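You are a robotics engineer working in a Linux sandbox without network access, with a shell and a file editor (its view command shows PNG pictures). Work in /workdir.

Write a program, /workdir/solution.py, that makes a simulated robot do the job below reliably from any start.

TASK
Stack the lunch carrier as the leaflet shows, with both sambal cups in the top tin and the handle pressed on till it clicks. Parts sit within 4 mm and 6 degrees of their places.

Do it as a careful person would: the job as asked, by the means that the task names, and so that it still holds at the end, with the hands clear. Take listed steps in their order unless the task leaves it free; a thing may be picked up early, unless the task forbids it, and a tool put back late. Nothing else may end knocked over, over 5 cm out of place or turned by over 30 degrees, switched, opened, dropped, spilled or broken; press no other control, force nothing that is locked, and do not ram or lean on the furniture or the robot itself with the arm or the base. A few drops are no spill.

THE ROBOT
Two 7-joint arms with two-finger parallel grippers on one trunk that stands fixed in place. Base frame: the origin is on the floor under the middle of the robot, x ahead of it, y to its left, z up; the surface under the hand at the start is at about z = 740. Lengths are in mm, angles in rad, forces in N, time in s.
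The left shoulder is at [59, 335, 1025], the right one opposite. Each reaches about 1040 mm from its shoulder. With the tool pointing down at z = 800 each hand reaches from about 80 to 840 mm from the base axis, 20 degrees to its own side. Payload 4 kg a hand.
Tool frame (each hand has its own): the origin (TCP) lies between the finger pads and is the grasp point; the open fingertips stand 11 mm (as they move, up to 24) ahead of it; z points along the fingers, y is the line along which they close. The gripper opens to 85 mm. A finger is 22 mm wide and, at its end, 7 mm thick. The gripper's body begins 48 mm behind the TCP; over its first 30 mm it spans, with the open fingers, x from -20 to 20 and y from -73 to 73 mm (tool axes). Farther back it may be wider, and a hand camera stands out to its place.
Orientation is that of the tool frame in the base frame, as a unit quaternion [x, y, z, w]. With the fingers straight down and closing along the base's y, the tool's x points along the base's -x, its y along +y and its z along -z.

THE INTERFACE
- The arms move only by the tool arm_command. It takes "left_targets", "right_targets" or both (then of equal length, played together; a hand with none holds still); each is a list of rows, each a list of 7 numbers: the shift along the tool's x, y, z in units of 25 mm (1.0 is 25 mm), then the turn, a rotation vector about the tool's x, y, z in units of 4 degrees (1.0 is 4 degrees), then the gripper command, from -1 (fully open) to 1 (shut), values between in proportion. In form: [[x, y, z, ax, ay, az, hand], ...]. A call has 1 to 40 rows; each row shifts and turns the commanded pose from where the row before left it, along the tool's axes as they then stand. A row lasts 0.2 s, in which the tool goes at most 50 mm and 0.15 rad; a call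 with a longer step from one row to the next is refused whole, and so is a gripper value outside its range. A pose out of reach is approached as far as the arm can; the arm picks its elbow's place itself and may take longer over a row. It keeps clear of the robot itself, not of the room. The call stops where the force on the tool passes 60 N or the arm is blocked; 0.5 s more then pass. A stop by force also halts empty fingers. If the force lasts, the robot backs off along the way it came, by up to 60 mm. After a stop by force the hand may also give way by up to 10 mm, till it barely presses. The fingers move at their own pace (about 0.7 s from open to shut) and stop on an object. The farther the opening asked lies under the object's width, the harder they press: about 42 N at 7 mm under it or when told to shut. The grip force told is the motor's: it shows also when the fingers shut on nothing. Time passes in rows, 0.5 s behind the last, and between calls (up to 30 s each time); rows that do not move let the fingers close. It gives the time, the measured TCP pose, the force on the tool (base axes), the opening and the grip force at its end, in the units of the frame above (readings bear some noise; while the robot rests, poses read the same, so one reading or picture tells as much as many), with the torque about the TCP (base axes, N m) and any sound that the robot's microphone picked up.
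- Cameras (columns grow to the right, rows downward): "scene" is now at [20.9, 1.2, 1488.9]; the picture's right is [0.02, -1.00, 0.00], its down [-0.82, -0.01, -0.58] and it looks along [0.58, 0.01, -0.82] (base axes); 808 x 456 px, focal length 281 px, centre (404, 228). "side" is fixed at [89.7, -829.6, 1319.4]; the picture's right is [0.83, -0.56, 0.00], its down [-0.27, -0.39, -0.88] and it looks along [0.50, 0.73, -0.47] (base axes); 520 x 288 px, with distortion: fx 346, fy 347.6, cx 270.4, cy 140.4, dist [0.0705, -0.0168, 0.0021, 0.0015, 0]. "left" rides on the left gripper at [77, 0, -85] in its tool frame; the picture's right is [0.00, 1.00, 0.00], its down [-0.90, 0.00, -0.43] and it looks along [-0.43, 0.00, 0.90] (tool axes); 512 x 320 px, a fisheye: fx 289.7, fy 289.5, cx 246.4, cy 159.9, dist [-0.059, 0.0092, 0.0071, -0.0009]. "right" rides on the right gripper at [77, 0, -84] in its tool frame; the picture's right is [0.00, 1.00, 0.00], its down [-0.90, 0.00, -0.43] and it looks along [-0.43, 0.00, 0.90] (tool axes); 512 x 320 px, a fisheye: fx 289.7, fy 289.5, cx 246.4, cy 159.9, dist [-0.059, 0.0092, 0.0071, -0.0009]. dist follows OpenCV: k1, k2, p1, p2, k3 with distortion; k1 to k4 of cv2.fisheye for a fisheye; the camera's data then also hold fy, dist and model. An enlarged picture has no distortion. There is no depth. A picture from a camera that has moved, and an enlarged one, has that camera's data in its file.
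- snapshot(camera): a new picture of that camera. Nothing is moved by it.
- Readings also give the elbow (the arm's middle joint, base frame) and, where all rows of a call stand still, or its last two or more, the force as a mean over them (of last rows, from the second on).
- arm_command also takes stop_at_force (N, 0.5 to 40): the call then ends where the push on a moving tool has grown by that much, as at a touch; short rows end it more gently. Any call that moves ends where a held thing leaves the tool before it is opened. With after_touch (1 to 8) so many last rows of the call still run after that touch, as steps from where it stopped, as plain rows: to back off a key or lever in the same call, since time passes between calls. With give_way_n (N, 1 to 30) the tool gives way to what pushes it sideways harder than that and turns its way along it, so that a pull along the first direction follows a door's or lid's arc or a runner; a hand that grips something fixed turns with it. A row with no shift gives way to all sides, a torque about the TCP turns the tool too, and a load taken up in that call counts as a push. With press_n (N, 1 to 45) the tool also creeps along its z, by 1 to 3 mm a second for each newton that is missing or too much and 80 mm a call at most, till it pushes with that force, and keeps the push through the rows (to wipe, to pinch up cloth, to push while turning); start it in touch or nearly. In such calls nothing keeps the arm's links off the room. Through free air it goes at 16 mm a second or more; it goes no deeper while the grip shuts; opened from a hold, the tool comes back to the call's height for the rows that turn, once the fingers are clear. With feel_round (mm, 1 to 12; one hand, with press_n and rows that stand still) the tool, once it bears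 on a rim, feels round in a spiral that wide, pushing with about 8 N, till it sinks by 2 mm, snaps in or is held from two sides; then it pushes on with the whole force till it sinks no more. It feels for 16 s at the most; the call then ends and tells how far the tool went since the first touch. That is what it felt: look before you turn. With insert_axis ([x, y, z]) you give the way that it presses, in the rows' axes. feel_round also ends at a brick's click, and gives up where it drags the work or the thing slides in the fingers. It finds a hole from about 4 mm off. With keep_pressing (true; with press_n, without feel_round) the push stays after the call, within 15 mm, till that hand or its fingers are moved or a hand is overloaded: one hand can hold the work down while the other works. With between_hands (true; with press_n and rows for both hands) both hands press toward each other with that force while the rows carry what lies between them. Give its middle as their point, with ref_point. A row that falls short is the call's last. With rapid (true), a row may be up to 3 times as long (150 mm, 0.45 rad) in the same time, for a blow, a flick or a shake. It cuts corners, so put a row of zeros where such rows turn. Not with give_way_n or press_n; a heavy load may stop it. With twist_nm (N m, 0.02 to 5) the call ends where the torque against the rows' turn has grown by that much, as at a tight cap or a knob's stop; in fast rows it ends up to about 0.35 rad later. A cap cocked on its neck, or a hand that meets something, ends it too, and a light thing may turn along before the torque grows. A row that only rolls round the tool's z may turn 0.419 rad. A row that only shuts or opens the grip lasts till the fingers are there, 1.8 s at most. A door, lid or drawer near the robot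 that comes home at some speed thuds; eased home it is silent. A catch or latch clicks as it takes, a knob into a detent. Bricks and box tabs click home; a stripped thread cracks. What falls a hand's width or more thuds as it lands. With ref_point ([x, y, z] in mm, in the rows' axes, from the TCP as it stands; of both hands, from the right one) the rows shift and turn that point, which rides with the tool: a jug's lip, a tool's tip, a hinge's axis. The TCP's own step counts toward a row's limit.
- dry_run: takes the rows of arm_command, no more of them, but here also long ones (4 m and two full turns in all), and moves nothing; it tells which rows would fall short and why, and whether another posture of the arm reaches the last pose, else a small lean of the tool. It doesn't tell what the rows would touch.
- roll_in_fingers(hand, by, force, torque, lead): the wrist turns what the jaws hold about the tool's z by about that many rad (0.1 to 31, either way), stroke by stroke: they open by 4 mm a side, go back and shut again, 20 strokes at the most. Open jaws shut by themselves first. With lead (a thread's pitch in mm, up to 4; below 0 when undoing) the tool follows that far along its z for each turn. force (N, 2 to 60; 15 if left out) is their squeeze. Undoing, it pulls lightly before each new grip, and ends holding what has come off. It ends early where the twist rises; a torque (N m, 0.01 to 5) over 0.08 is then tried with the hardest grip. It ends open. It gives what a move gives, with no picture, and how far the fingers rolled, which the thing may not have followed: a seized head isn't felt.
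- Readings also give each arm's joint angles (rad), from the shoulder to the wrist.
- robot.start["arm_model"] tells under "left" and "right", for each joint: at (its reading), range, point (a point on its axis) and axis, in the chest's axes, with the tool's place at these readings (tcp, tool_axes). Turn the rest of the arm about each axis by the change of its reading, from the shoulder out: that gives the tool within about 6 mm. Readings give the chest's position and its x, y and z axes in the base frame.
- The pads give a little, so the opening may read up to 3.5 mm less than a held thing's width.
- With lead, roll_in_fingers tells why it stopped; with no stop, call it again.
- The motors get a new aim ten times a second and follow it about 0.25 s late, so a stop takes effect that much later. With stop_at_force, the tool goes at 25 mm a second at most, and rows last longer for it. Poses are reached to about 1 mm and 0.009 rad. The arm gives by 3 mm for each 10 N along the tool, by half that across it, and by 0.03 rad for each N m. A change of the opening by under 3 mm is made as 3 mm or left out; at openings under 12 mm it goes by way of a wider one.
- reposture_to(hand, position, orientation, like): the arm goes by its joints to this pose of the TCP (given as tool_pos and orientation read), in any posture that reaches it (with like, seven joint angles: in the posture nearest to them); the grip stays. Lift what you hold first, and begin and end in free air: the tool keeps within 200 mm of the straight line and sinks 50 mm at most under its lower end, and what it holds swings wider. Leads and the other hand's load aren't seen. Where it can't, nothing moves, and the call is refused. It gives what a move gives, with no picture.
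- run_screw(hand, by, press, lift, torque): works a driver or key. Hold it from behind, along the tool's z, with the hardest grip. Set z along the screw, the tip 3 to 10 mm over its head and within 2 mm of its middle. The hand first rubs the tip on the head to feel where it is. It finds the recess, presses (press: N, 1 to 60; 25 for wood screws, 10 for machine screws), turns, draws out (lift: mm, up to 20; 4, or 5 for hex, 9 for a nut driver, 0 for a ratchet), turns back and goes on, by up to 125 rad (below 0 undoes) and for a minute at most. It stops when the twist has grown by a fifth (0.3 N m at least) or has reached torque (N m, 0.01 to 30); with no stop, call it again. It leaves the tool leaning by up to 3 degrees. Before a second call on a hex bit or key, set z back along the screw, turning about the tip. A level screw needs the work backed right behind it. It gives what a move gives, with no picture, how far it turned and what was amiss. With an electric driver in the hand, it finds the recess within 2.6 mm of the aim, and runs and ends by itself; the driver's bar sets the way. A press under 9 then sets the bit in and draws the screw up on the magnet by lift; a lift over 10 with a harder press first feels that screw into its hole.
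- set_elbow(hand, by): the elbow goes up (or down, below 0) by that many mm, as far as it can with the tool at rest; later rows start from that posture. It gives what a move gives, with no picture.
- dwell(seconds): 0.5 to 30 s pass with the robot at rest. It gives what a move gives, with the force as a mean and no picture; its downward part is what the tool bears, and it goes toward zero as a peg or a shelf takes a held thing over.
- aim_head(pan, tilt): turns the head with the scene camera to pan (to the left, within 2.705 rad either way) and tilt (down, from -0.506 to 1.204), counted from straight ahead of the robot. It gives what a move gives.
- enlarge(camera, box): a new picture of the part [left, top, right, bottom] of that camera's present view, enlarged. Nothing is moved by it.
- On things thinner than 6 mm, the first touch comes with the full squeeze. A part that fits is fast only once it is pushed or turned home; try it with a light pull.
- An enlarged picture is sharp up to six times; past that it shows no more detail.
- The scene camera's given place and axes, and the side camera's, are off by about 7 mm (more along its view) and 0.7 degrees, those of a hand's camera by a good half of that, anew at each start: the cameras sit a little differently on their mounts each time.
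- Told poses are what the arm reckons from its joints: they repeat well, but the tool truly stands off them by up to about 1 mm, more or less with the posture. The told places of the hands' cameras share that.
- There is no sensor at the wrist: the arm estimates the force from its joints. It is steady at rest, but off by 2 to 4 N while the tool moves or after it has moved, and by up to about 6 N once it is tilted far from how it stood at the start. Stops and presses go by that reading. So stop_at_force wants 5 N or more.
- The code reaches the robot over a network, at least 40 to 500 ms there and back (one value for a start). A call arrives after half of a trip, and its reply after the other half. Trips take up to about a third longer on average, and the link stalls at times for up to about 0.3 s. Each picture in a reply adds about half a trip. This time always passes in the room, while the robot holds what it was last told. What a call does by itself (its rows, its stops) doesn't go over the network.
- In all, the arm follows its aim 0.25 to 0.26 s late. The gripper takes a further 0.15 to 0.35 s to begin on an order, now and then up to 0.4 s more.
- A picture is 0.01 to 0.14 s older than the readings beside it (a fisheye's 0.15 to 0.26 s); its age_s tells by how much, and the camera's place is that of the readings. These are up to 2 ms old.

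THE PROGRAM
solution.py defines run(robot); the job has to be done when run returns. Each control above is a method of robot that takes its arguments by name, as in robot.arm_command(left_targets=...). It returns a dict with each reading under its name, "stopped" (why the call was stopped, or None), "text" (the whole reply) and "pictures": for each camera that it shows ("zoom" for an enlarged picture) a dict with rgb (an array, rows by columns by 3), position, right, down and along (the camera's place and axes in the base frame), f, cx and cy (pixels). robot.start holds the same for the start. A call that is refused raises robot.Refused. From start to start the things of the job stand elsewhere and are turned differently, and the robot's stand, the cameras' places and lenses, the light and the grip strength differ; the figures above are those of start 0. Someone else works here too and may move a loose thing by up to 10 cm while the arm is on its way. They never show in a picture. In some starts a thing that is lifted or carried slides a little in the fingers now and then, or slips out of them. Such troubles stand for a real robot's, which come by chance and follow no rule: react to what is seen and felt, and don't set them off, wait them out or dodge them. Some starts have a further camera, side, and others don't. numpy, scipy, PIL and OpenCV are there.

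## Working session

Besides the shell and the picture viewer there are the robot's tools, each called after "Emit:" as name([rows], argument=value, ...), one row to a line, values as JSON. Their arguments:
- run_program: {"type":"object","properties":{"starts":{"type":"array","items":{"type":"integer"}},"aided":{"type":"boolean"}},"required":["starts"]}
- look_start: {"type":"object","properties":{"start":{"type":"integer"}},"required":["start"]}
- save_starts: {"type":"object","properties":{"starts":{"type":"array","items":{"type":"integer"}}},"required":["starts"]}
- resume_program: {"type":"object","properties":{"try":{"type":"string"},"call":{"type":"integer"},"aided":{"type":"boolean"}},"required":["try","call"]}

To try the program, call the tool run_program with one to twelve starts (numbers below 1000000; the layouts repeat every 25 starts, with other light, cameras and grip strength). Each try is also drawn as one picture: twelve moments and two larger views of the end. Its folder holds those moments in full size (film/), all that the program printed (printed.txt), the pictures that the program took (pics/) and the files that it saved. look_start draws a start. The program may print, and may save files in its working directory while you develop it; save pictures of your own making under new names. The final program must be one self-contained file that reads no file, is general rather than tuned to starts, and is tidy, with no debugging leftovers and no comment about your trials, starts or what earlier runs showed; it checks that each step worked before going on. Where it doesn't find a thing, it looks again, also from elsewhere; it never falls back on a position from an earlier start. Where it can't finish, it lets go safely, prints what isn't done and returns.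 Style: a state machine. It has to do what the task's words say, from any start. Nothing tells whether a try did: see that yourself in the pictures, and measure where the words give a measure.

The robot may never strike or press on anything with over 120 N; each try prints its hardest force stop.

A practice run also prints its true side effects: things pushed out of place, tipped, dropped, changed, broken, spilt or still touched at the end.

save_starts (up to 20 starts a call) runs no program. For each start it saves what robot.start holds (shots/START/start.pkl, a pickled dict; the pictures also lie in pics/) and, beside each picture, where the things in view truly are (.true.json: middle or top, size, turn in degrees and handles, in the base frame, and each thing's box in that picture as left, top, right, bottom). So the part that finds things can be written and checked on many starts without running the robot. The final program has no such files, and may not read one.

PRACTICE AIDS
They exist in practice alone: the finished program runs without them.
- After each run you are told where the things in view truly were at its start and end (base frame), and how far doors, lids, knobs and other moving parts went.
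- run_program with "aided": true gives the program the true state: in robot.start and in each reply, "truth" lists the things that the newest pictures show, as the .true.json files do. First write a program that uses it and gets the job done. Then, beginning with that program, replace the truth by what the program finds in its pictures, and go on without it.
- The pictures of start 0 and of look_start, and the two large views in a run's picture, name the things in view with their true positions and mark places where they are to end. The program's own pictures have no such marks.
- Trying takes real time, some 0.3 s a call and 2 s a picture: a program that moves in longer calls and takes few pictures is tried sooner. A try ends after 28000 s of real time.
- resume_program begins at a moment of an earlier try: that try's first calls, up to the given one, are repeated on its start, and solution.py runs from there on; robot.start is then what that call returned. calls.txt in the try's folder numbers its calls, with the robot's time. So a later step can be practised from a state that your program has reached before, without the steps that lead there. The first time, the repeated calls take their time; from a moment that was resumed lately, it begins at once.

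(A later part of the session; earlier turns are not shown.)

View /workdir/view/a.png

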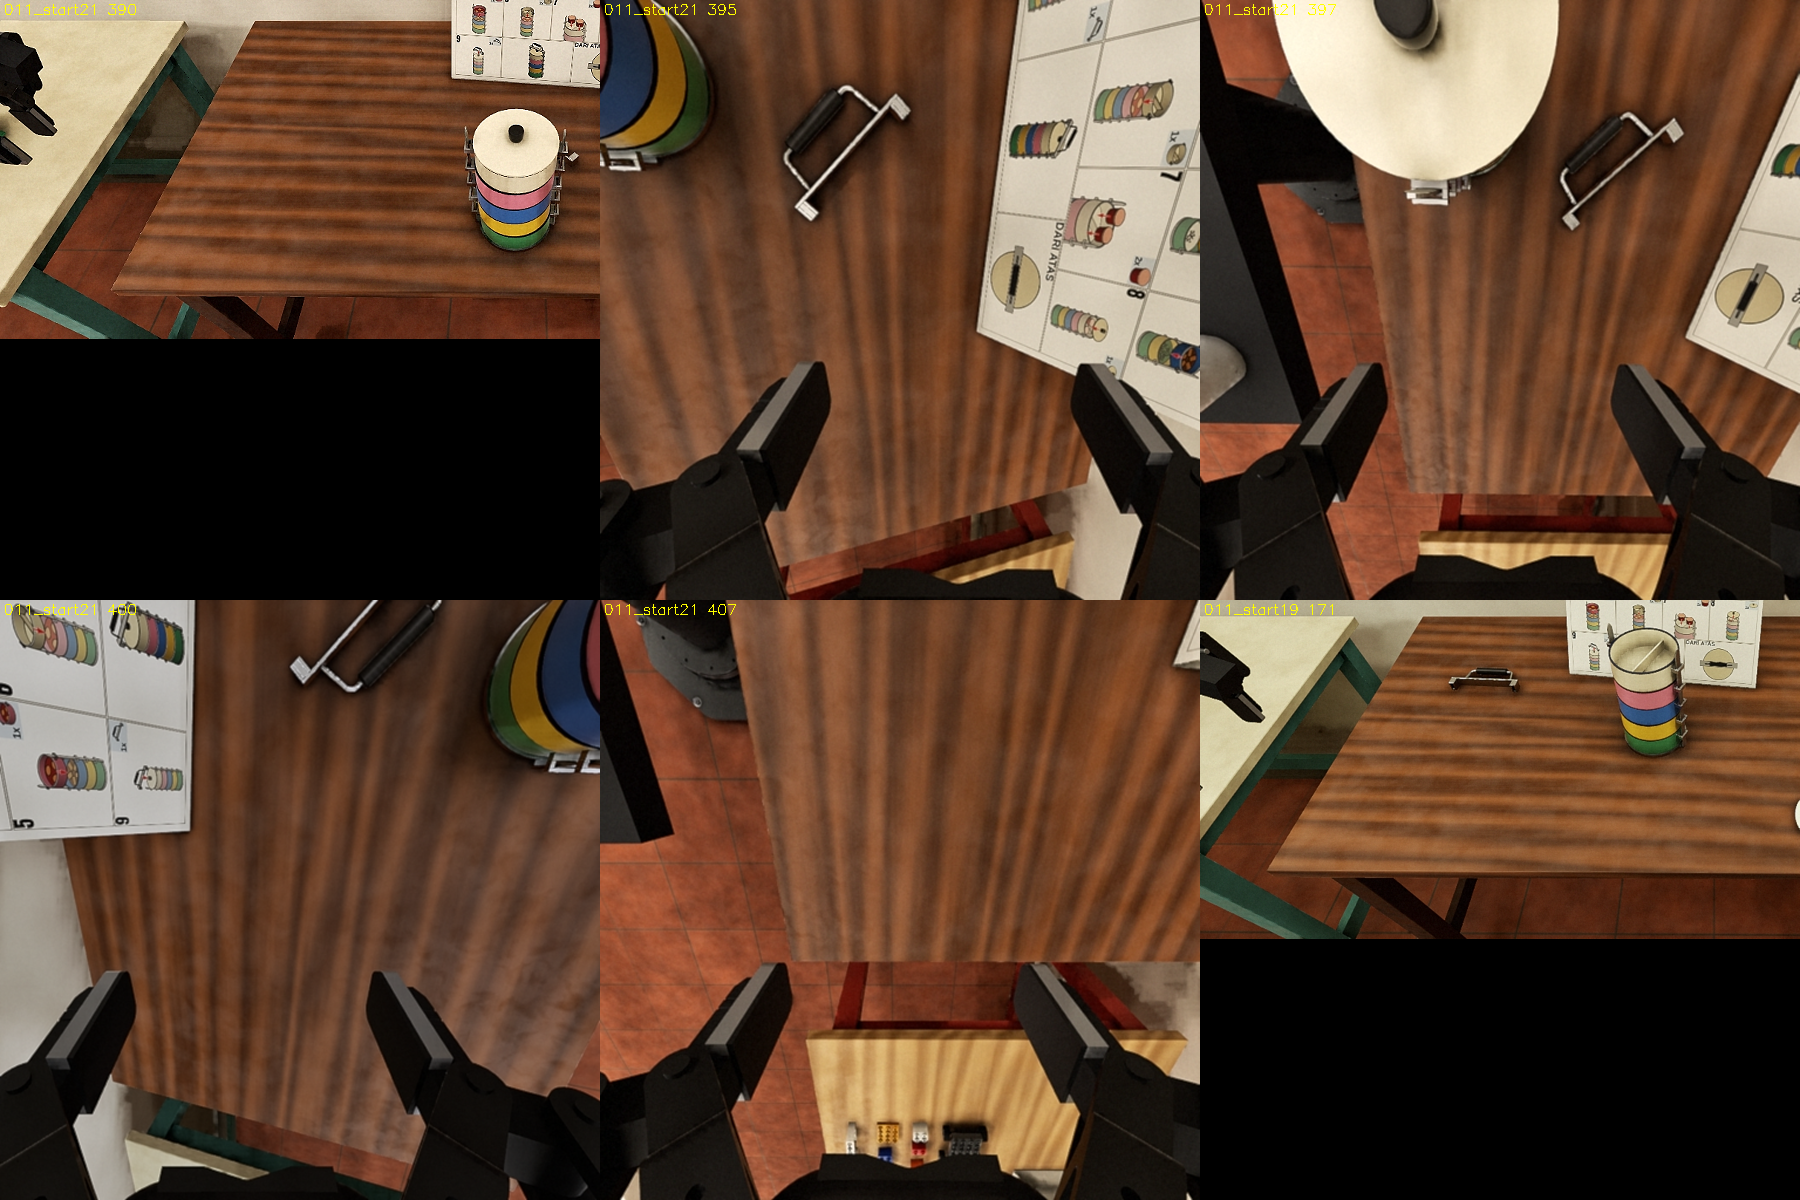

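```bash
cd /workdir && cat build.sh && wc -l dev/p*.py dev/debug.py && cat dev/p0_head.py
```

```text
#!/bin/sh
cd /workdir; cat dev/p0_head.py dev/p1_motion.py dev/p2_vision.py dev/p3_job.py > dev/final.py
if [ "$1" = final ]; then cp dev/final.py solution.py; else cat dev/final.py dev/debug.py > solution.py; fi
python3 -m pyflakes dev/final.py 2>/dev/null; python3 -c "exec(open('solution.py').read())"; wc -l dev/final.py
  131 dev/p0_head.py
  513 dev/p1_motion.py
  408 dev/p2_vision.py
  608 dev/p3_job.py
   61 dev/debug.py
 1721 total
"""Stacks a five-tin lunch carrier: the tins, two sambal cups, the lid and the handle.

Lengths are in mm and angles in degrees, except joint angles. A pose is a 4 x 4 matrix.
A part's own frame has z up and x along the line between its lugs, sockets or uprights.
"""
import itertools
from collections import Counter, namedtuple
from contextlib import suppress

import cv2
import numpy as np
from scipy.ndimage import map_coordinates, maximum_filter
from scipy.optimize import least_squares
from scipy.spatial import Delaunay
from scipy.spatial.transform import Rotation

TABLE = 740.0
TINS = ("green", "yellow", "blue", "pink", "cream")
CUPS = ("cup 1", "cup 2")
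ORDER = TINS + CUPS + ("lid", "handle")

# The parts. Origins: frame, middle of the foot; tin, middle of the rim; cup, middle of
# the cap; lid, middle of the plate's top; handle, middle of the black grip.
POST_X, POST_TOP, BASE_R, BASE_TOP = 68.0, 247.0, 62.0, 7.0
TIN_R, TIN_INNER, TIN_H, TIN_PITCH, TIN_FLOOR = 60.0, 56.5, 46.0, 42.0, 7.0
FIRST_RIM = 50.0
LUG_TOP, LUG_BOTTOM, LUG_END = -8.0, -16.0, 73.5
CUP_R, CUP_H, CUP_X = 22.0, 27.0, 29.0
LID_R, LID_H, LID_PLATE, KNOB_R, KNOB_H = 61.0, 8.0, 2.0, 11.0, 24.0
GRIP_R, GRIP_HALF, BAR_UNDER, SOCKET_END = 8.0, 35.0, -40.0, -56.0


class Setback(Exception):
    """A step did not work out; the message says what was seen or felt."""


# ---------------------------------------------------------------- geometry

def pose(x=0.0, y=0.0, z=0.0, heading=0.0, lean=0.0, roll=0.0):
    return poses(np.array([[x, y, z, heading, lean, roll]], float))[0]


def poses(vectors):
    result = np.tile(np.eye(4), (len(vectors), 1, 1))
    result[:, :3, :3] = Rotation.from_euler("ZYX", vectors[:, 3:], degrees=True).as_matrix()
    result[:, :3, 3] = vectors[:, :3]
    return result


def vector(T):
    """The arguments of pose() that give T, with the roll between 0 and 360."""
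    angles = Rotation.from_matrix(T[:3, :3]).as_euler("ZYX", degrees=True)
    return np.r_[T[:3, 3], angles[:2], angles[2] % 360]


def apply(T, points):
    return np.asarray(points, float) @ T[:3, :3].T + T[:3, 3]


def inverse(T):
    return np.linalg.inv(T)


def raised(T, dz):
    return pose(z=dz) @ T


def wrap(angle, period=360.0):
    return (angle + period / 2) % period - period / 2


def heading_of(T):
    return np.degrees(np.arctan2(T[1, 0], T[0, 0]))


def tilt_of(T):
    return np.degrees(np.arccos(np.clip(T[2, 2], -1, 1)))


def gap(A, B):
    """Distance and angle between two poses."""
    turn = Rotation.from_matrix(A[:3, :3].T @ B[:3, :3]).magnitude()
    return np.linalg.norm(A[:3, 3] - B[:3, 3]), np.degrees(turn)


def between(A, B, shares):
    """Poses at these shares of the straight way from A to B."""
    t = np.array(shares, float)[:, None]
    turn = Rotation.from_matrix(A[:3, :3].T @ B[:3, :3]).as_rotvec()
    result = np.tile(np.eye(4), (len(t), 1, 1))
    result[:, :3, :3] = A[:3, :3] @ Rotation.from_rotvec(t * turn).as_matrix()
    result[:, :3, 3] = A[:3, 3] + t * (B[:3, 3] - A[:3, 3])
    return result


def line(A, B):
    distance, angle = gap(A, B)
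    return between(A, B, np.linspace(0, 1, 2 + int(max(distance / 35, angle / 10))))


def ring(radius, z, count=12):
    a = np.linspace(0, 2 * np.pi, count, endpoint=False)
    return np.c_[radius * np.cos(a), radius * np.sin(a), np.full(count, float(z))]


def corners(xs, ys, zs):
    return np.array(list(itertools.product(xs, ys, zs)), float)


def kind_of(name):
    return "tin" if name in TINS else name.split()[0]


def resting(name, x, y, heading=0.0):
    """The pose of a part that lies on the table."""
    kind = kind_of(name)
    if kind == "handle":
        return pose(x, y, TABLE + GRIP_R, heading, 0, 93)
    return pose(x, y, TABLE + {"frame": 0, "tin": TIN_H, "cup": CUP_H, "lid": LID_H}[kind], heading)


def seat_of(name):
    """A part's place in the finished carrier, in the frame's axes."""
    top = FIRST_RIM + TIN_PITCH * (len(TINS) - 1)
    if name in TINS:
        return pose(z=FIRST_RIM + TIN_PITCH * TINS.index(name))
    if name == "lid":
        return pose(z=top + LID_PLATE)
    if name == "handle":
        return pose(z=POST_TOP - BAR_UNDER)
    return pose(CUP_X if name == "cup 1" else -CUP_X, 0, top - TIN_H + TIN_FLOOR + CUP_H)
```

```bash
cd /workdir && cat dev/p1_motion.py
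```

```text
# ---------------------------------------------------------------- arms

class Chain:
    """An arm's kinematics; predicts the joint angles along a path of tool poses."""

    EASY = np.array([[-2.9, 2.9], [-2.1, 2.1], [-2.9, 2.9], [0.33, 2.45],
                     [-2.9, 2.9], [-1.99, 1.99], [-2.97, 2.97]])

    def __init__(self, model, chest):
        self.zero = np.array(model["at"])
        self.points = np.array(model["point"]) + chest
        self.axes = np.array(model["axis"]) / np.linalg.norm(model["axis"], axis=1)[:, None]
        self.cross = np.array([np.cross(np.eye(3), axis) for axis in self.axes])
        self.tcp = np.array(model["tcp"]) + chest
        self.tool = np.array(model["tool_axes"]).T
        self.shoulder = self.points[1]

    def forward(self, joints):
        """The tool's position and axes, the Jacobian with lengths in units of 300 mm, and the elbow."""
        d = (joints - self.zero)[:, None, None]
        turns = np.eye(3) + np.sin(d) * self.cross + (1 - np.cos(d)) * (self.cross @ self.cross)
        R, shift = np.eye(3), np.zeros(3)
        axes, points = np.empty((7, 3)), np.empty((7, 3))
        for i in range(7):
            axes[i], points[i] = R @ self.axes[i], R @ self.points[i] + shift
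            R = R @ turns[i]
            shift = points[i] - R @ self.points[i]
        tcp = R @ self.tcp + shift
        return tcp, R @ self.tool, np.vstack([np.cross(axes, tcp - points).T / 300, axes.T]), points[3]

    def follow(self, joints, path):
        """The joints at the path's end and how strained the way is, or None if it can't be gone."""
        allowed = min(0.0, self.margin(joints) - 0.02)
        least = np.inf
        for T in path:
            before = joints
            for _ in range(8):
                tcp, R, J, elbow = self.forward(joints)
                E = T[:3, :3] @ R.T
                error = np.r_[(T[:3, 3] - tcp) / 300, (E - E.T)[[2, 0, 1], [1, 2, 0]] / 2]
                if np.abs(error).max() < 3e-3:
                    break
                joints = joints + J.T @ np.linalg.solve(J @ J.T + 1e-3 * np.eye(6), error)
            else:
                return None
            least = min(least, self.margin(joints))
            if least < allowed or np.abs(joints - before).max() > 0.9 or elbow[2] < self.shoulder[2] + 20:
                return None
        return joints, max(0.0, 1 - least / 0.3) ** 2

    def margin(self, joints):
        return np.minimum(joints - self.EASY[:, 0], self.EASY[:, 1] - joints).min()

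    def span(self, T):
        """From the shoulder to the wrist, with the tool at this pose."""
        return T[:3, 3] - 310 * T[:3, 2] - self.shoulder

    def may_reach(self, T):
        return 260 < np.linalg.norm(self.span(T)) < 728

    def awkwardness(self, T):
        """Grows toward the end of the arm's reach, and as the hand's camera turns to face the shoulder."""
        span = self.span(T)
        facing = abs(wrap(heading_of(T) - np.degrees(np.arctan2(-span[1], -span[0]))))
        return max(0, (np.linalg.norm(span) - 640) / 70) ** 2 + max(0, 1 - facing / 35) ** 2


class Link:
    """The robot together with its latest readings."""

    def __init__(self, robot):
        self.robot = robot
        self.state = dict(robot.start)
        self.heard = ""

    def call(self, control, **arguments):
        try:
            reply = getattr(self.robot, control)(**arguments)
        except self.robot.Refused as refusal:
            raise Setback(f"{control} was refused: {refusal}") from None
        self.state.update(reply)
        self.heard += str(reply.get("heard") or "")
        return reply

    def enlarge(self, camera, whole, pixels):
        """A new picture of that part of the camera's whole picture which holds the pixels."""
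        size = whole["rgb"].shape[1::-1]
        box = np.clip([pixels.min(axis=0), pixels.max(axis=0)], 0, size)
        return self.call("enlarge", camera=camera, box=box.ravel().tolist())["pictures"]["zoom"]


class Hand:
    """One arm with its gripper and camera."""

    def __init__(self, link, side):
        self.link, self.side = link, side
        self.sign = 1 if side == "left" else -1
        self.chain = Chain(link.state["arm_model"][side], np.array(link.state["chest position"]))
        self.home = pose(340, 500 * self.sign, 1120, -95 * self.sign, 0, 180)
        self.home_joints = None
        self.opening = 85.0
        self.lens = link.state["pictures"][side]
        self.mount = inverse(self.pose) @ camera_pose(self.lens)
        self.correction = np.eye(4)
        self.calibrated = False

    def reading(self, name):
        return np.array(self.link.state[f"{self.side}_{name}"], float)

    @property
    def pose(self):
        T = np.eye(4)
        T[:3, :3] = Rotation.from_quat(self.reading("orientation")).as_matrix()
        T[:3, 3] = self.reading("tool_pos")
        return T

    @property
    def joints(self):
        return self.reading("joint angles")

    @property
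    def width(self):
        return float(self.reading("grip_width"))

    def row(self, A, B):
        step = inverse(A) @ B
        turn = Rotation.from_matrix(step[:3, :3]).as_rotvec(degrees=True)
        return [*map(float, step[:3, 3] / 25), *map(float, turn / 4), 1 - 2 * self.opening / 85]

    def still(self, count):
        return [self.row(np.eye(4), np.eye(4))] * count

    def rows(self, path, speed):
        """Rows along the path that start and end gently; speed is in mm a row."""
        steps = np.array([gap(A, B) for A, B in itertools.pairwise(path)])
        clock = np.r_[0, np.cumsum(np.maximum(steps[:, 0] / speed, steps[:, 1] / min(7.5, speed / 4)) + 1e-6)]
        count = int(np.ceil(clock[-1])) + (3 if clock[-1] > 1 else 0)
        pace = np.minimum(1, np.minimum(np.arange(count) + 0.7, count - np.arange(count) - 0.3) / 2.5)
        stops = [path[0]]
        for moment in np.cumsum(pace) / pace.sum() * clock[-1]:
            i = min(np.searchsorted(clock, moment, "right") - 1, len(steps) - 1)
            stops.append(between(path[i], path[i + 1], [min(1, (moment - clock[i]) / (clock[i + 1] - clock[i]))])[0])
        return [self.row(A, B) for A, B in itertools.pairwise(stops)]

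    def send(self, rows, **options):
        """Plays the rows; returns why they were stopped, or None."""
        for batch in np.array_split(rows, -(-len(rows) // 40)):
            stopped = self.link.call("arm_command", **{f"{self.side}_targets": batch.tolist()}, **options)["stopped"]
            if stopped:
                return stopped
        return None

    def travel(self, legs, speed=42.0):
        """Goes along the legs of a route through free air."""
        stopped = self.send([row for leg in legs for row in self.rows(leg, speed)] + self.still(1))
        if stopped:
            raise Setback(f"the {self.side} arm was {stopped}")
        distance, angle = gap(self.pose, legs[-1][-1])
        if distance > 10 or angle > 4:
            raise Setback(f"the {self.side} arm fell short by {distance:.0f} mm and {angle:.0f} degrees")

    def move(self, target, speed=25.0):
        self.travel([line(self.pose, target)], speed)

    def feel(self, target, force, speed=5.0):
        """Goes straight to the target unless it touches something first; returns whether it stopped."""
        return bool(self.send(self.rows(line(self.pose, target), speed), stop_at_force=force))

    def grip(self, opening):
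        self.opening = float(np.clip(opening, 0, 85))
        self.send(self.still(1))

    def view(self, points, solids=()):
        """A new picture of the hand's camera, enlarged round these points."""
        local = apply(inverse(self.pose @ self.mount @ self.correction), points)
        flat = np.clip(local[:, :2] / np.maximum(local[:, 2:], 20), (-0.95, -0.48), (0.95, 0.48))
        low, high = flat.min(axis=0) - 0.1, flat.max(axis=0) + 0.1
        square = corners((low[0], high[0]), (low[1], high[1]), (0,))[:, :2]
        lens = self.lens
        matrix = np.array([[lens["f"], 0, lens["cx"]], [0, lens["fy"], lens["cy"]], [0, 0, 1]])
        pixels = cv2.fisheye.distortPoints(square[None], matrix, np.array(lens["dist"], float))[0]
        picture = self.link.enlarge(self.side, lens, pixels)
        return View(picture, self.correction, [(self.width, self.pose), *solids])


# ---------------------------------------------------------------- planning

# tool: the tool's pose in the part's frame; opening, squeeze, release: the openings before, during
# and after the hold; width: what the fingers then measure; stacks: whether the part can be stacked so.
Grasp = namedtuple("Grasp", "tool opening squeeze release width stacks cost")
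Plan = namedtuple("Plan", "hand grasp turn end relay cost")

UNDERSIDES = {
    "tin": np.vstack([ring(TIN_R, -TIN_H, 16), ring(30, -TIN_H, 5), corners((-LUG_END, LUG_END), (0,), (LUG_BOTTOM,))]),
    "cup": ring(CUP_R, -CUP_H, 6),
    "lid": np.vstack([ring(LID_R, -LID_H, 16), ring(30, -LID_H, 5)]),
    "handle": corners(np.linspace(-LUG_END, LUG_END, 7), (-10, 10), (SOCKET_END, -25)),
}
# The height over the table at which a part waits above the carrier.
HOVER = {"tin": POST_TOP + 12 + TIN_H, "cup": POST_TOP + 14, "lid": POST_TOP + 20, "handle": POST_TOP + 14 - SOCKET_END}


def outline_of(kind):
    return np.vstack([UNDERSIDES[kind], UNDERSIDES[kind] * (1, 1, 0)])


def is_level(tool):
    return abs(tool[2, 2]) < 0.5


def backed(tool):
    """Where the tool stands just before a grasp and just after it."""
    return tool @ pose(z=-70) if is_level(tool) else raised(tool, 32)


def tip_ahead(opening):
    return 24 - 13 * (opening / 85) ** 2


def gripper_outline(opening):
    half = opening / 2
    return np.vstack([
        corners((-11, 11), (-half - 7, -half, half, half + 7), (tip_ahead(opening),)),
        corners((-11, 11), (-half - 13, half + 13), (tip_ahead(opening) - 7,)),
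        corners((-18, 18), (-half - 30, half + 30), (tip_ahead(opening) - 45,)),
        corners((-20, 20), (-max(63, half + 31), -30, 0, 30, max(63, half + 31)), (-62,)),
        corners((-56, 40, 68, 100), (-15, 15), (-85,)),
        corners((50, 80), (-46, 0, 46), (-138,)),
        *(ring(45, z, 8) for z in (-110, -170, -220, -270, -320))])


def grasps(name):
    """Ways to hold a part: a tin by its wall, a cup by its sides, the lid by its knob, the handle by its grip."""
    kind, result = kind_of(name), []
    if kind == "tin":
        best = 68 if name == "cream" else 93
        for around, side, lean in itertools.product((best, 40, 135), (1, -1), (0, 10, 20, 27)):
            tool = pose(heading=side * around) @ pose(58.2, 0, -11, -side * 90, lean, 180) @ pose(z=-17)
            result.append(Grasp(tool, 26, 0, 18, 3.8, around == best, (lean / 25) ** 2))
    elif kind == "cup":
        for lean in (0, 10, -10, 20, -20, 27, -27):
            tool = pose(0, 0, -5, 0, lean, 180) @ pose(z=-14)
            result.append(Grasp(tool, 70, 40, 50, 43.5, True, (lean / 20) ** 2))
    elif kind == "lid":
        for lean in (0, 15, 30):
            tool = pose(0, 0, KNOB_H - 9, 0, lean, 180) @ pose(z=-15)
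            result.append(Grasp(tool, 55, 0, 45, 2 * KNOB_R, True, (lean / 35) ** 2))
    else:
        for heading, lean, roll in itertools.product((0, 180), (0, 12, -12, 22, -22), (0, 10, -10, 18, -18)):
            back = 17 + abs(lean) / 5 + abs(roll) / 4.8
            tool = pose(roll=-93) @ pose(0, 0, 0, heading, lean, 180 + roll) @ pose(z=-back)
            result.append(Grasp(tool, 34 - abs(roll) / 1.8, 0, 32 - abs(roll) / 2, 2 * GRIP_R,
                                roll == 0 and abs(lean) < 15, (lean / 14) ** 2 + (roll / 9) ** 2))
    return result


class World:
    """Where the things are, and routes between them."""

    def __init__(self):
        self.loose = {}         # poses of the parts that are neither held nor stacked
        self.frame = None
        self.stacked = {}       # poses of the stacked parts, in the frame's axes
        self.leaflet = set()    # cylinders
        self.known_table = []   # places where a part has stood

    def top_tin(self):
        return next((name for name in TINS[::-1] if name in self.stacked), None)

    def top(self):
        """The uppermost round part of the carrier, and its pose in the frame's axes."""
        name = "lid" if "lid" in self.stacked else self.top_tin() or "frame"
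        return name, self.stacked.get(name, np.eye(4))

    def place(self, name):
        """Where a part belongs, in the frame's axes: the cups and the lid go with the top tin."""
        if kind_of(name) in ("cup", "lid") and TINS[-1] in self.stacked:
            return self.stacked[TINS[-1]] @ inverse(seat_of(TINS[-1])) @ seat_of(name)
        return seat_of(name)

    def solids(self, origin):
        """The frame, the top tin and what lies in or on it, with the frame at that pose."""
        names = [name for name in self.stacked if name not in TINS or name == self.top_tin()]
        return [("frame", origin)] + [(kind_of(name), origin @ self.stacked[name]) for name in names]

    def on_carrier(self, T):
        return np.linalg.norm(T[:2, 3] - self.frame[:2, 3]) < BASE_R

    def carrier_shapes(self, margin):
        level = self.stacked[self.top_tin()][2, 3] if self.stacked else BASE_TOP
        shapes = [([(0, 0, 0)], BASE_R, level), ([(-POST_X, 0, 0), (POST_X, 0, 0)], 12 + margin, POST_TOP)]
        if "lid" in self.stacked:
            shapes.append(([(0, 0, 0)], 15, POST_TOP))
        if "handle" in self.stacked:
            shapes.append((corners((-60, -30, 0, 30, 60), (0,), (0,)), 20, POST_TOP + 50))
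        return [(self.frame, at, radius, TABLE + top) for at, radius, top in shapes]

    def obstacles(self, without=(), margin=0):
        """Upright cylinders, as rows of x, y, radius and top; the margin widens the frame's uprights."""
        shapes = [] if self.frame is None or "frame" in without else self.carrier_shapes(margin)
        for name, T in self.loose.items():
            if name in without:
                continue
            if name in TINS:
                shapes += [(T, [(0, 0, 0)], TIN_R, T[2, 3]), (T, [(-66, 0, 0), (66, 0, 0)], 11, T[2, 3])]
            elif name == "handle":
                shapes.append((T, corners((-55, -20, 20, 55), (0,), (-40, -10)), 20, T[2, 3] + 14))
            elif name == "lid":
                shapes += [(T, [(0, 0, 0)], LID_R, T[2, 3]), (T, [(0, 0, 0)], 14, T[2, 3] + KNOB_H)]
            else:
                shapes.append((T, [(0, 0, 0)], CUP_R, T[2, 3]))
        cylinders = [(*p[:2], radius, top) for T, at, radius, top in shapes for p in apply(T, at)]
        return np.array(cylinders + sorted(self.leaflet)).reshape(-1, 4)

    @staticmethod
    def lift(path, body, obstacles, aside, above):
        """How far each pose has to rise for the body to clear the table and the obstacles."""
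        points = body @ path[:, :3, :3].transpose(0, 2, 1) + path[:, None, :3, 3]
        floor = np.full(points.shape[:2], TABLE)
        low, high = points.min(axis=(0, 1)), points.max(axis=(0, 1))
        for x, y, radius, top in obstacles:
            reach = radius + aside
            if low[0] - reach < x < high[0] + reach and low[1] - reach < y < high[1] + reach:
                near = np.hypot(points[..., 0] - x, points[..., 1] - y) < reach
                floor[near] = np.maximum(floor[near], top)
        return (floor + above - points[..., 2]).max(axis=1)

    def routes(self, start, end, body, obstacles):
        """Routes as lists of legs, with their costs: straight up, over everything in the way, straight down."""
        a, b = vector(start), vector(end)
        short = wrap(b[3] - a[3])
        across = np.array([a[1] - b[1], b[0] - a[0]])
        across /= max(np.linalg.norm(across), 150.0)
        for bow, turn in itertools.product((0, 110, -110, 220, -220), (short, short - np.copysign(360, short))):
            b[3] = a[3] + turn
            count = 3 + int(max((np.linalg.norm(b[:3] - a[:3]) + abs(bow)) / 22, np.abs(b[3:] - a[3:]).max() / 8))
            t = np.linspace(0, 1, count)[:, None]
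            way = a + t * (b - a)
            way[:, :2] += np.sin(np.pi * t) * bow * across
            need = way[:, 2] + np.maximum(0, self.lift(poses(way), body, obstacles, 22, 12))
            need = np.maximum(need, np.r_[need[1:], 0])
            run = np.r_[0, np.cumsum(np.linalg.norm(np.diff(way[:, :2], axis=0), axis=1))]
            way[:, 2] = (need - 0.8 * np.maximum(0, np.abs(run - run[:, None]) - 20)).max(axis=1)
            over = poses(way)
            legs = [line(start, over[0]), over, line(over[-1], end)]
            yield [leg for leg in legs if leg is over or gap(leg[0], leg[-1])[0] > 0.01], abs(turn) / 900 + abs(bow) / 700

    def route(self, hand, joints, start, end, body, obstacles):
        """The first route that the arm can go: its legs, the joints at its end and its cost."""
        for legs, cost in self.routes(start, end, body, obstacles) if hand.chain.may_reach(end) else ():
            path = np.concatenate(legs)
            if all(hand.chain.may_reach(T) for T in path[2:]):
                gone = hand.chain.follow(joints, path)
                if gone:
                    return legs, gone[0], cost + gone[1]
        return None

    def vantage(self, hand, tool, target, offset):
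        """A free pose with the target at that offset from the TCP, turned like the tool and leaning as the reach asks."""
        upright = tool @ pose(*(apply(inverse(tool), target) - offset))
        away = target - hand.chain.shoulder
        pivot = pose(*target, np.degrees(np.arctan2(away[1], away[0])))
        for lean in range(0, 41, 8):
            T = pivot @ pose(lean=-lean) @ inverse(pivot) @ upright
            T = raised(T, max(0, self.lift(T[None], gripper_outline(85), self.obstacles(), 24, 15)[0]))
            if np.linalg.norm(hand.chain.span(T)) < 695:
                break
        return T

    def look_pose(self, hand, name, part, tool):
        """Where the hand stands, turned as for the grasp, to see the whole part clear of the fingers."""
        middle = apply(part, [0, 0, -24 if name == "handle" else 0])
        aside = apply(inverse(tool), middle)[1] / 2
        return self.vantage(hand, tool, middle, (30, 0, 100) if kind_of(name) == "cup" else (40, aside, 135))

    def ends(self, name, frame=None):
        """The poses in which the part fits the carrier."""
        frame = self.frame if frame is None else frame
        return [frame @ self.place(name) @ pose(heading=h) for h in range(0, 360, 30 if name == "lid" else 180)]

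    @staticmethod
    def hover(name, end, relay):
        return raised(end, 40 if relay else TABLE + HOVER[kind_of(name)] - end[2, 3])

    def picks(self, hand, name, part):
        """Grasps of the part that touch nothing else, each with the turn of the part it uses and a cost."""
        kind, in_carrier = kind_of(name), self.on_carrier(part)
        obstacles = self.obstacles((name, "frame") if in_carrier else (name,))
        turns = (0,) if kind == "handle" else (0, 180) if kind == "tin" or in_carrier else range(0, 360, 45)
        for grasp, turn in itertools.product(grasps(name), turns):
            tool = part @ pose(heading=turn) @ grasp.tool
            if in_carrier:
                grasp = grasp._replace(opening=grasp.release)
            if hand.chain.may_reach(backed(tool)) and not (in_carrier and not self.fits(name, grasp, tool)):
                for aside, cost in ((22, 0.0), (12, 0.4), (4, 1.5)):
                    if self.lift(tool[None], gripper_outline(grasp.opening), obstacles, aside, -3)[0] <= 0:
                        yield grasp, turn, cost
                        break

    def fits(self, name, grasp, tool, frame=None):
        """Whether the hand has room at the carrier; with a cup, it may not lean far toward the nearer upright."""
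        local = inverse(self.frame if frame is None else frame) @ tool
        cup = local @ inverse(grasp.tool)
        return grasp.stacks and not (kind_of(name) == "cup" and -local[0, 2] * np.sign(cup[0, 3]) > 0.2)

    def drops(self, hand, name, grasp, ends, relay):
        """Those of the ends to which the hand may bring the part with this grasp, each with a cost."""
        obstacles = self.obstacles((name,)) if relay else None
        for end in ends:
            tool, over = end @ grasp.tool, self.hover(name, end, relay) @ grasp.tool
            if hand.chain.may_reach(over) and hand.chain.may_reach(tool) and (
                    self.lift(tool[None], gripper_outline(grasp.release), obstacles, 15, -3)[0] <= 0 if relay
                    else self.fits(name, grasp, tool)):
                yield end, hand.chain.awkwardness(over)

    @staticmethod
    def carried(name, grasp):
        return np.vstack([gripper_outline(grasp.width), apply(inverse(grasp.tool), UNDERSIDES[kind_of(name)])])

    def approach(self, hand, name, part, pick, grasp):
        """The joints and the cost after looking at the part and going down to it, or None."""
        joints, start, total = hand.joints, hand.pose, 0.0
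        for stop in self.look_pose(hand, name, part, pick), backed(pick):
            way = self.route(hand, joints, start, stop, gripper_outline(grasp.opening), self.obstacles())
            if not way:
                return None
            joints, start, total = way[1], stop, total + way[2] / 2
        down = hand.chain.follow(joints, line(start, pick))
        return down and (down[0], total + down[1])

    def delivery(self, hand, joints, start, name, grasp, end, relay):
        """The cost of carrying the part to the end, or None."""
        over = self.hover(name, end, relay) @ grasp.tool
        way = self.route(hand, joints, start, over, self.carried(name, grasp), self.obstacles((name,)))
        down = way and hand.chain.follow(way[1], line(raised(over, 8), end @ grasp.tool))
        return down and way[2] + 2 * down[1] + 1e-3

    def plan(self, hands, name, part, ends, relay=False, enough=4):
        """The cheapest of the first few workable ways to pick the part up and bring it to one of the ends."""
        options = []
        for hand in hands:
            drops = {}
            for grasp, turn, cost in self.picks(hand, name, part):
                pick, key = part @ pose(heading=turn) @ grasp.tool, grasp.tool.tobytes()
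                if key not in drops:
                    drops[key] = list(self.drops(hand, name, grasp, ends, relay))
                cost += grasp.cost + hand.chain.awkwardness(pick)
                options += [(cost + more, hand, grasp, turn, end, pick) for end, more in drops[key]]
        plans, approaches = [], {}
        for guess, hand, grasp, turn, end, pick in sorted(options, key=lambda option: option[0])[:80]:
            key = hand.side, pick.tobytes()
            if key not in approaches:
                approaches[key] = self.approach(hand, name, part, pick, grasp)
            cost = approaches[key] and self.delivery(hand, approaches[key][0], pick, name, grasp, end, relay)
            if cost:
                plans.append(Plan(hand, grasp, turn, end, relay, guess + approaches[key][1] + cost))
                if len(plans) == enough:
                    break
        return min(plans, key=lambda plan: plan.cost, default=None)

    def plan_held(self, hand, name, grasp, ends, relay=False):
        """A way to bring the part that the hand holds to one of the ends."""
        for end, cost in sorted(self.drops(hand, name, grasp, ends, relay), key=lambda drop: drop[1]):
            if self.delivery(hand, hand.joints, hand.pose, name, grasp, end, relay):
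                return Plan(hand, grasp, 0, end, relay, cost)
        return None

    def free_spots(self, name):
        """For each of a few free spots of the table, the best first: the part's poses there."""
        obstacles = self.obstacles((name,))
        spots = corners(np.arange(350, 760, 20), np.arange(-480, 481, 20), (0,))[:, :2]
        spots = spots[Delaunay(self.known_table, qhull_options="QJ").find_simplex(spots) >= 0]
        room = (np.linalg.norm(spots[:, None] - obstacles[:, :2], axis=-1) - obstacles[:, 2]).min(axis=1)
        room -= 30 if kind_of(name) == "cup" else 88
        rank = np.linalg.norm(spots - (480, 0), axis=1) - 3 * np.minimum(room, 50)
        chosen = []
        for spot in spots[room > 0][np.argsort(rank[room > 0])]:
            if len(chosen) < 10 and all(np.linalg.norm(spot - other) > 90 for other in chosen):
                chosen.append(spot)
                yield [resting(name, *spot, heading) for heading in range(0, 360, 45)]

    def plan_relay(self, hands, name, part):
        """A plan that sets the part down on a free spot from which it can be stacked."""
        for ends in self.free_spots(name):
            while plan := self.plan(hands, name, part, ends, relay=True, enough=1):
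                if self.plan(hands, name, plan.end, self.ends(name), enough=1):
                    return plan
                ends = [end for end in ends if end is not plan.end and kind_of(name) in ("tin", "handle")]
        return None

    def strain(self, hands, frame):
        """How hard it is to reach into the top tin with the frame at this pose."""
        def costs(name):
            for hand, grasp, end in itertools.product(hands, grasps(name), self.ends(name, frame)):
                over = self.hover(name, end, False) @ grasp.tool
                if self.fits(name, grasp, end @ grasp.tool, frame):
                    yield grasp.cost + hand.chain.awkwardness(over) + 5 * (not hand.chain.may_reach(over))
        return max(min(costs(name)) for name in CUPS)

    def handier_frame(self, hands):
        """A pose for the frame, a little nearer or turned, if it stands almost out of reach; else None."""
        obstacles = self.obstacles(("frame",))
        best, least = None, self.strain(hands, self.frame) - 0.8
        for (x, y), turn in itertools.product([(0, 0), (-35, 0), (-28, 20), (-28, -20), (-18, 0)], (0, 18, -18)):
            frame = pose(x, y) @ self.frame @ pose(heading=turn)
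            outline = apply(frame, np.vstack([ring(BASE_R, 0, 24), corners((-LUG_END, LUG_END), (-10, 10), (0,))]))
            room = (np.linalg.norm(outline[:, None, :2] - obstacles[:, :2], axis=-1) - obstacles[:, 2]).min()
            strain = self.strain(hands, frame) + abs(turn) / 60
            if room > 18 and strain < least:
                best, least = frame, strain
        return best
```

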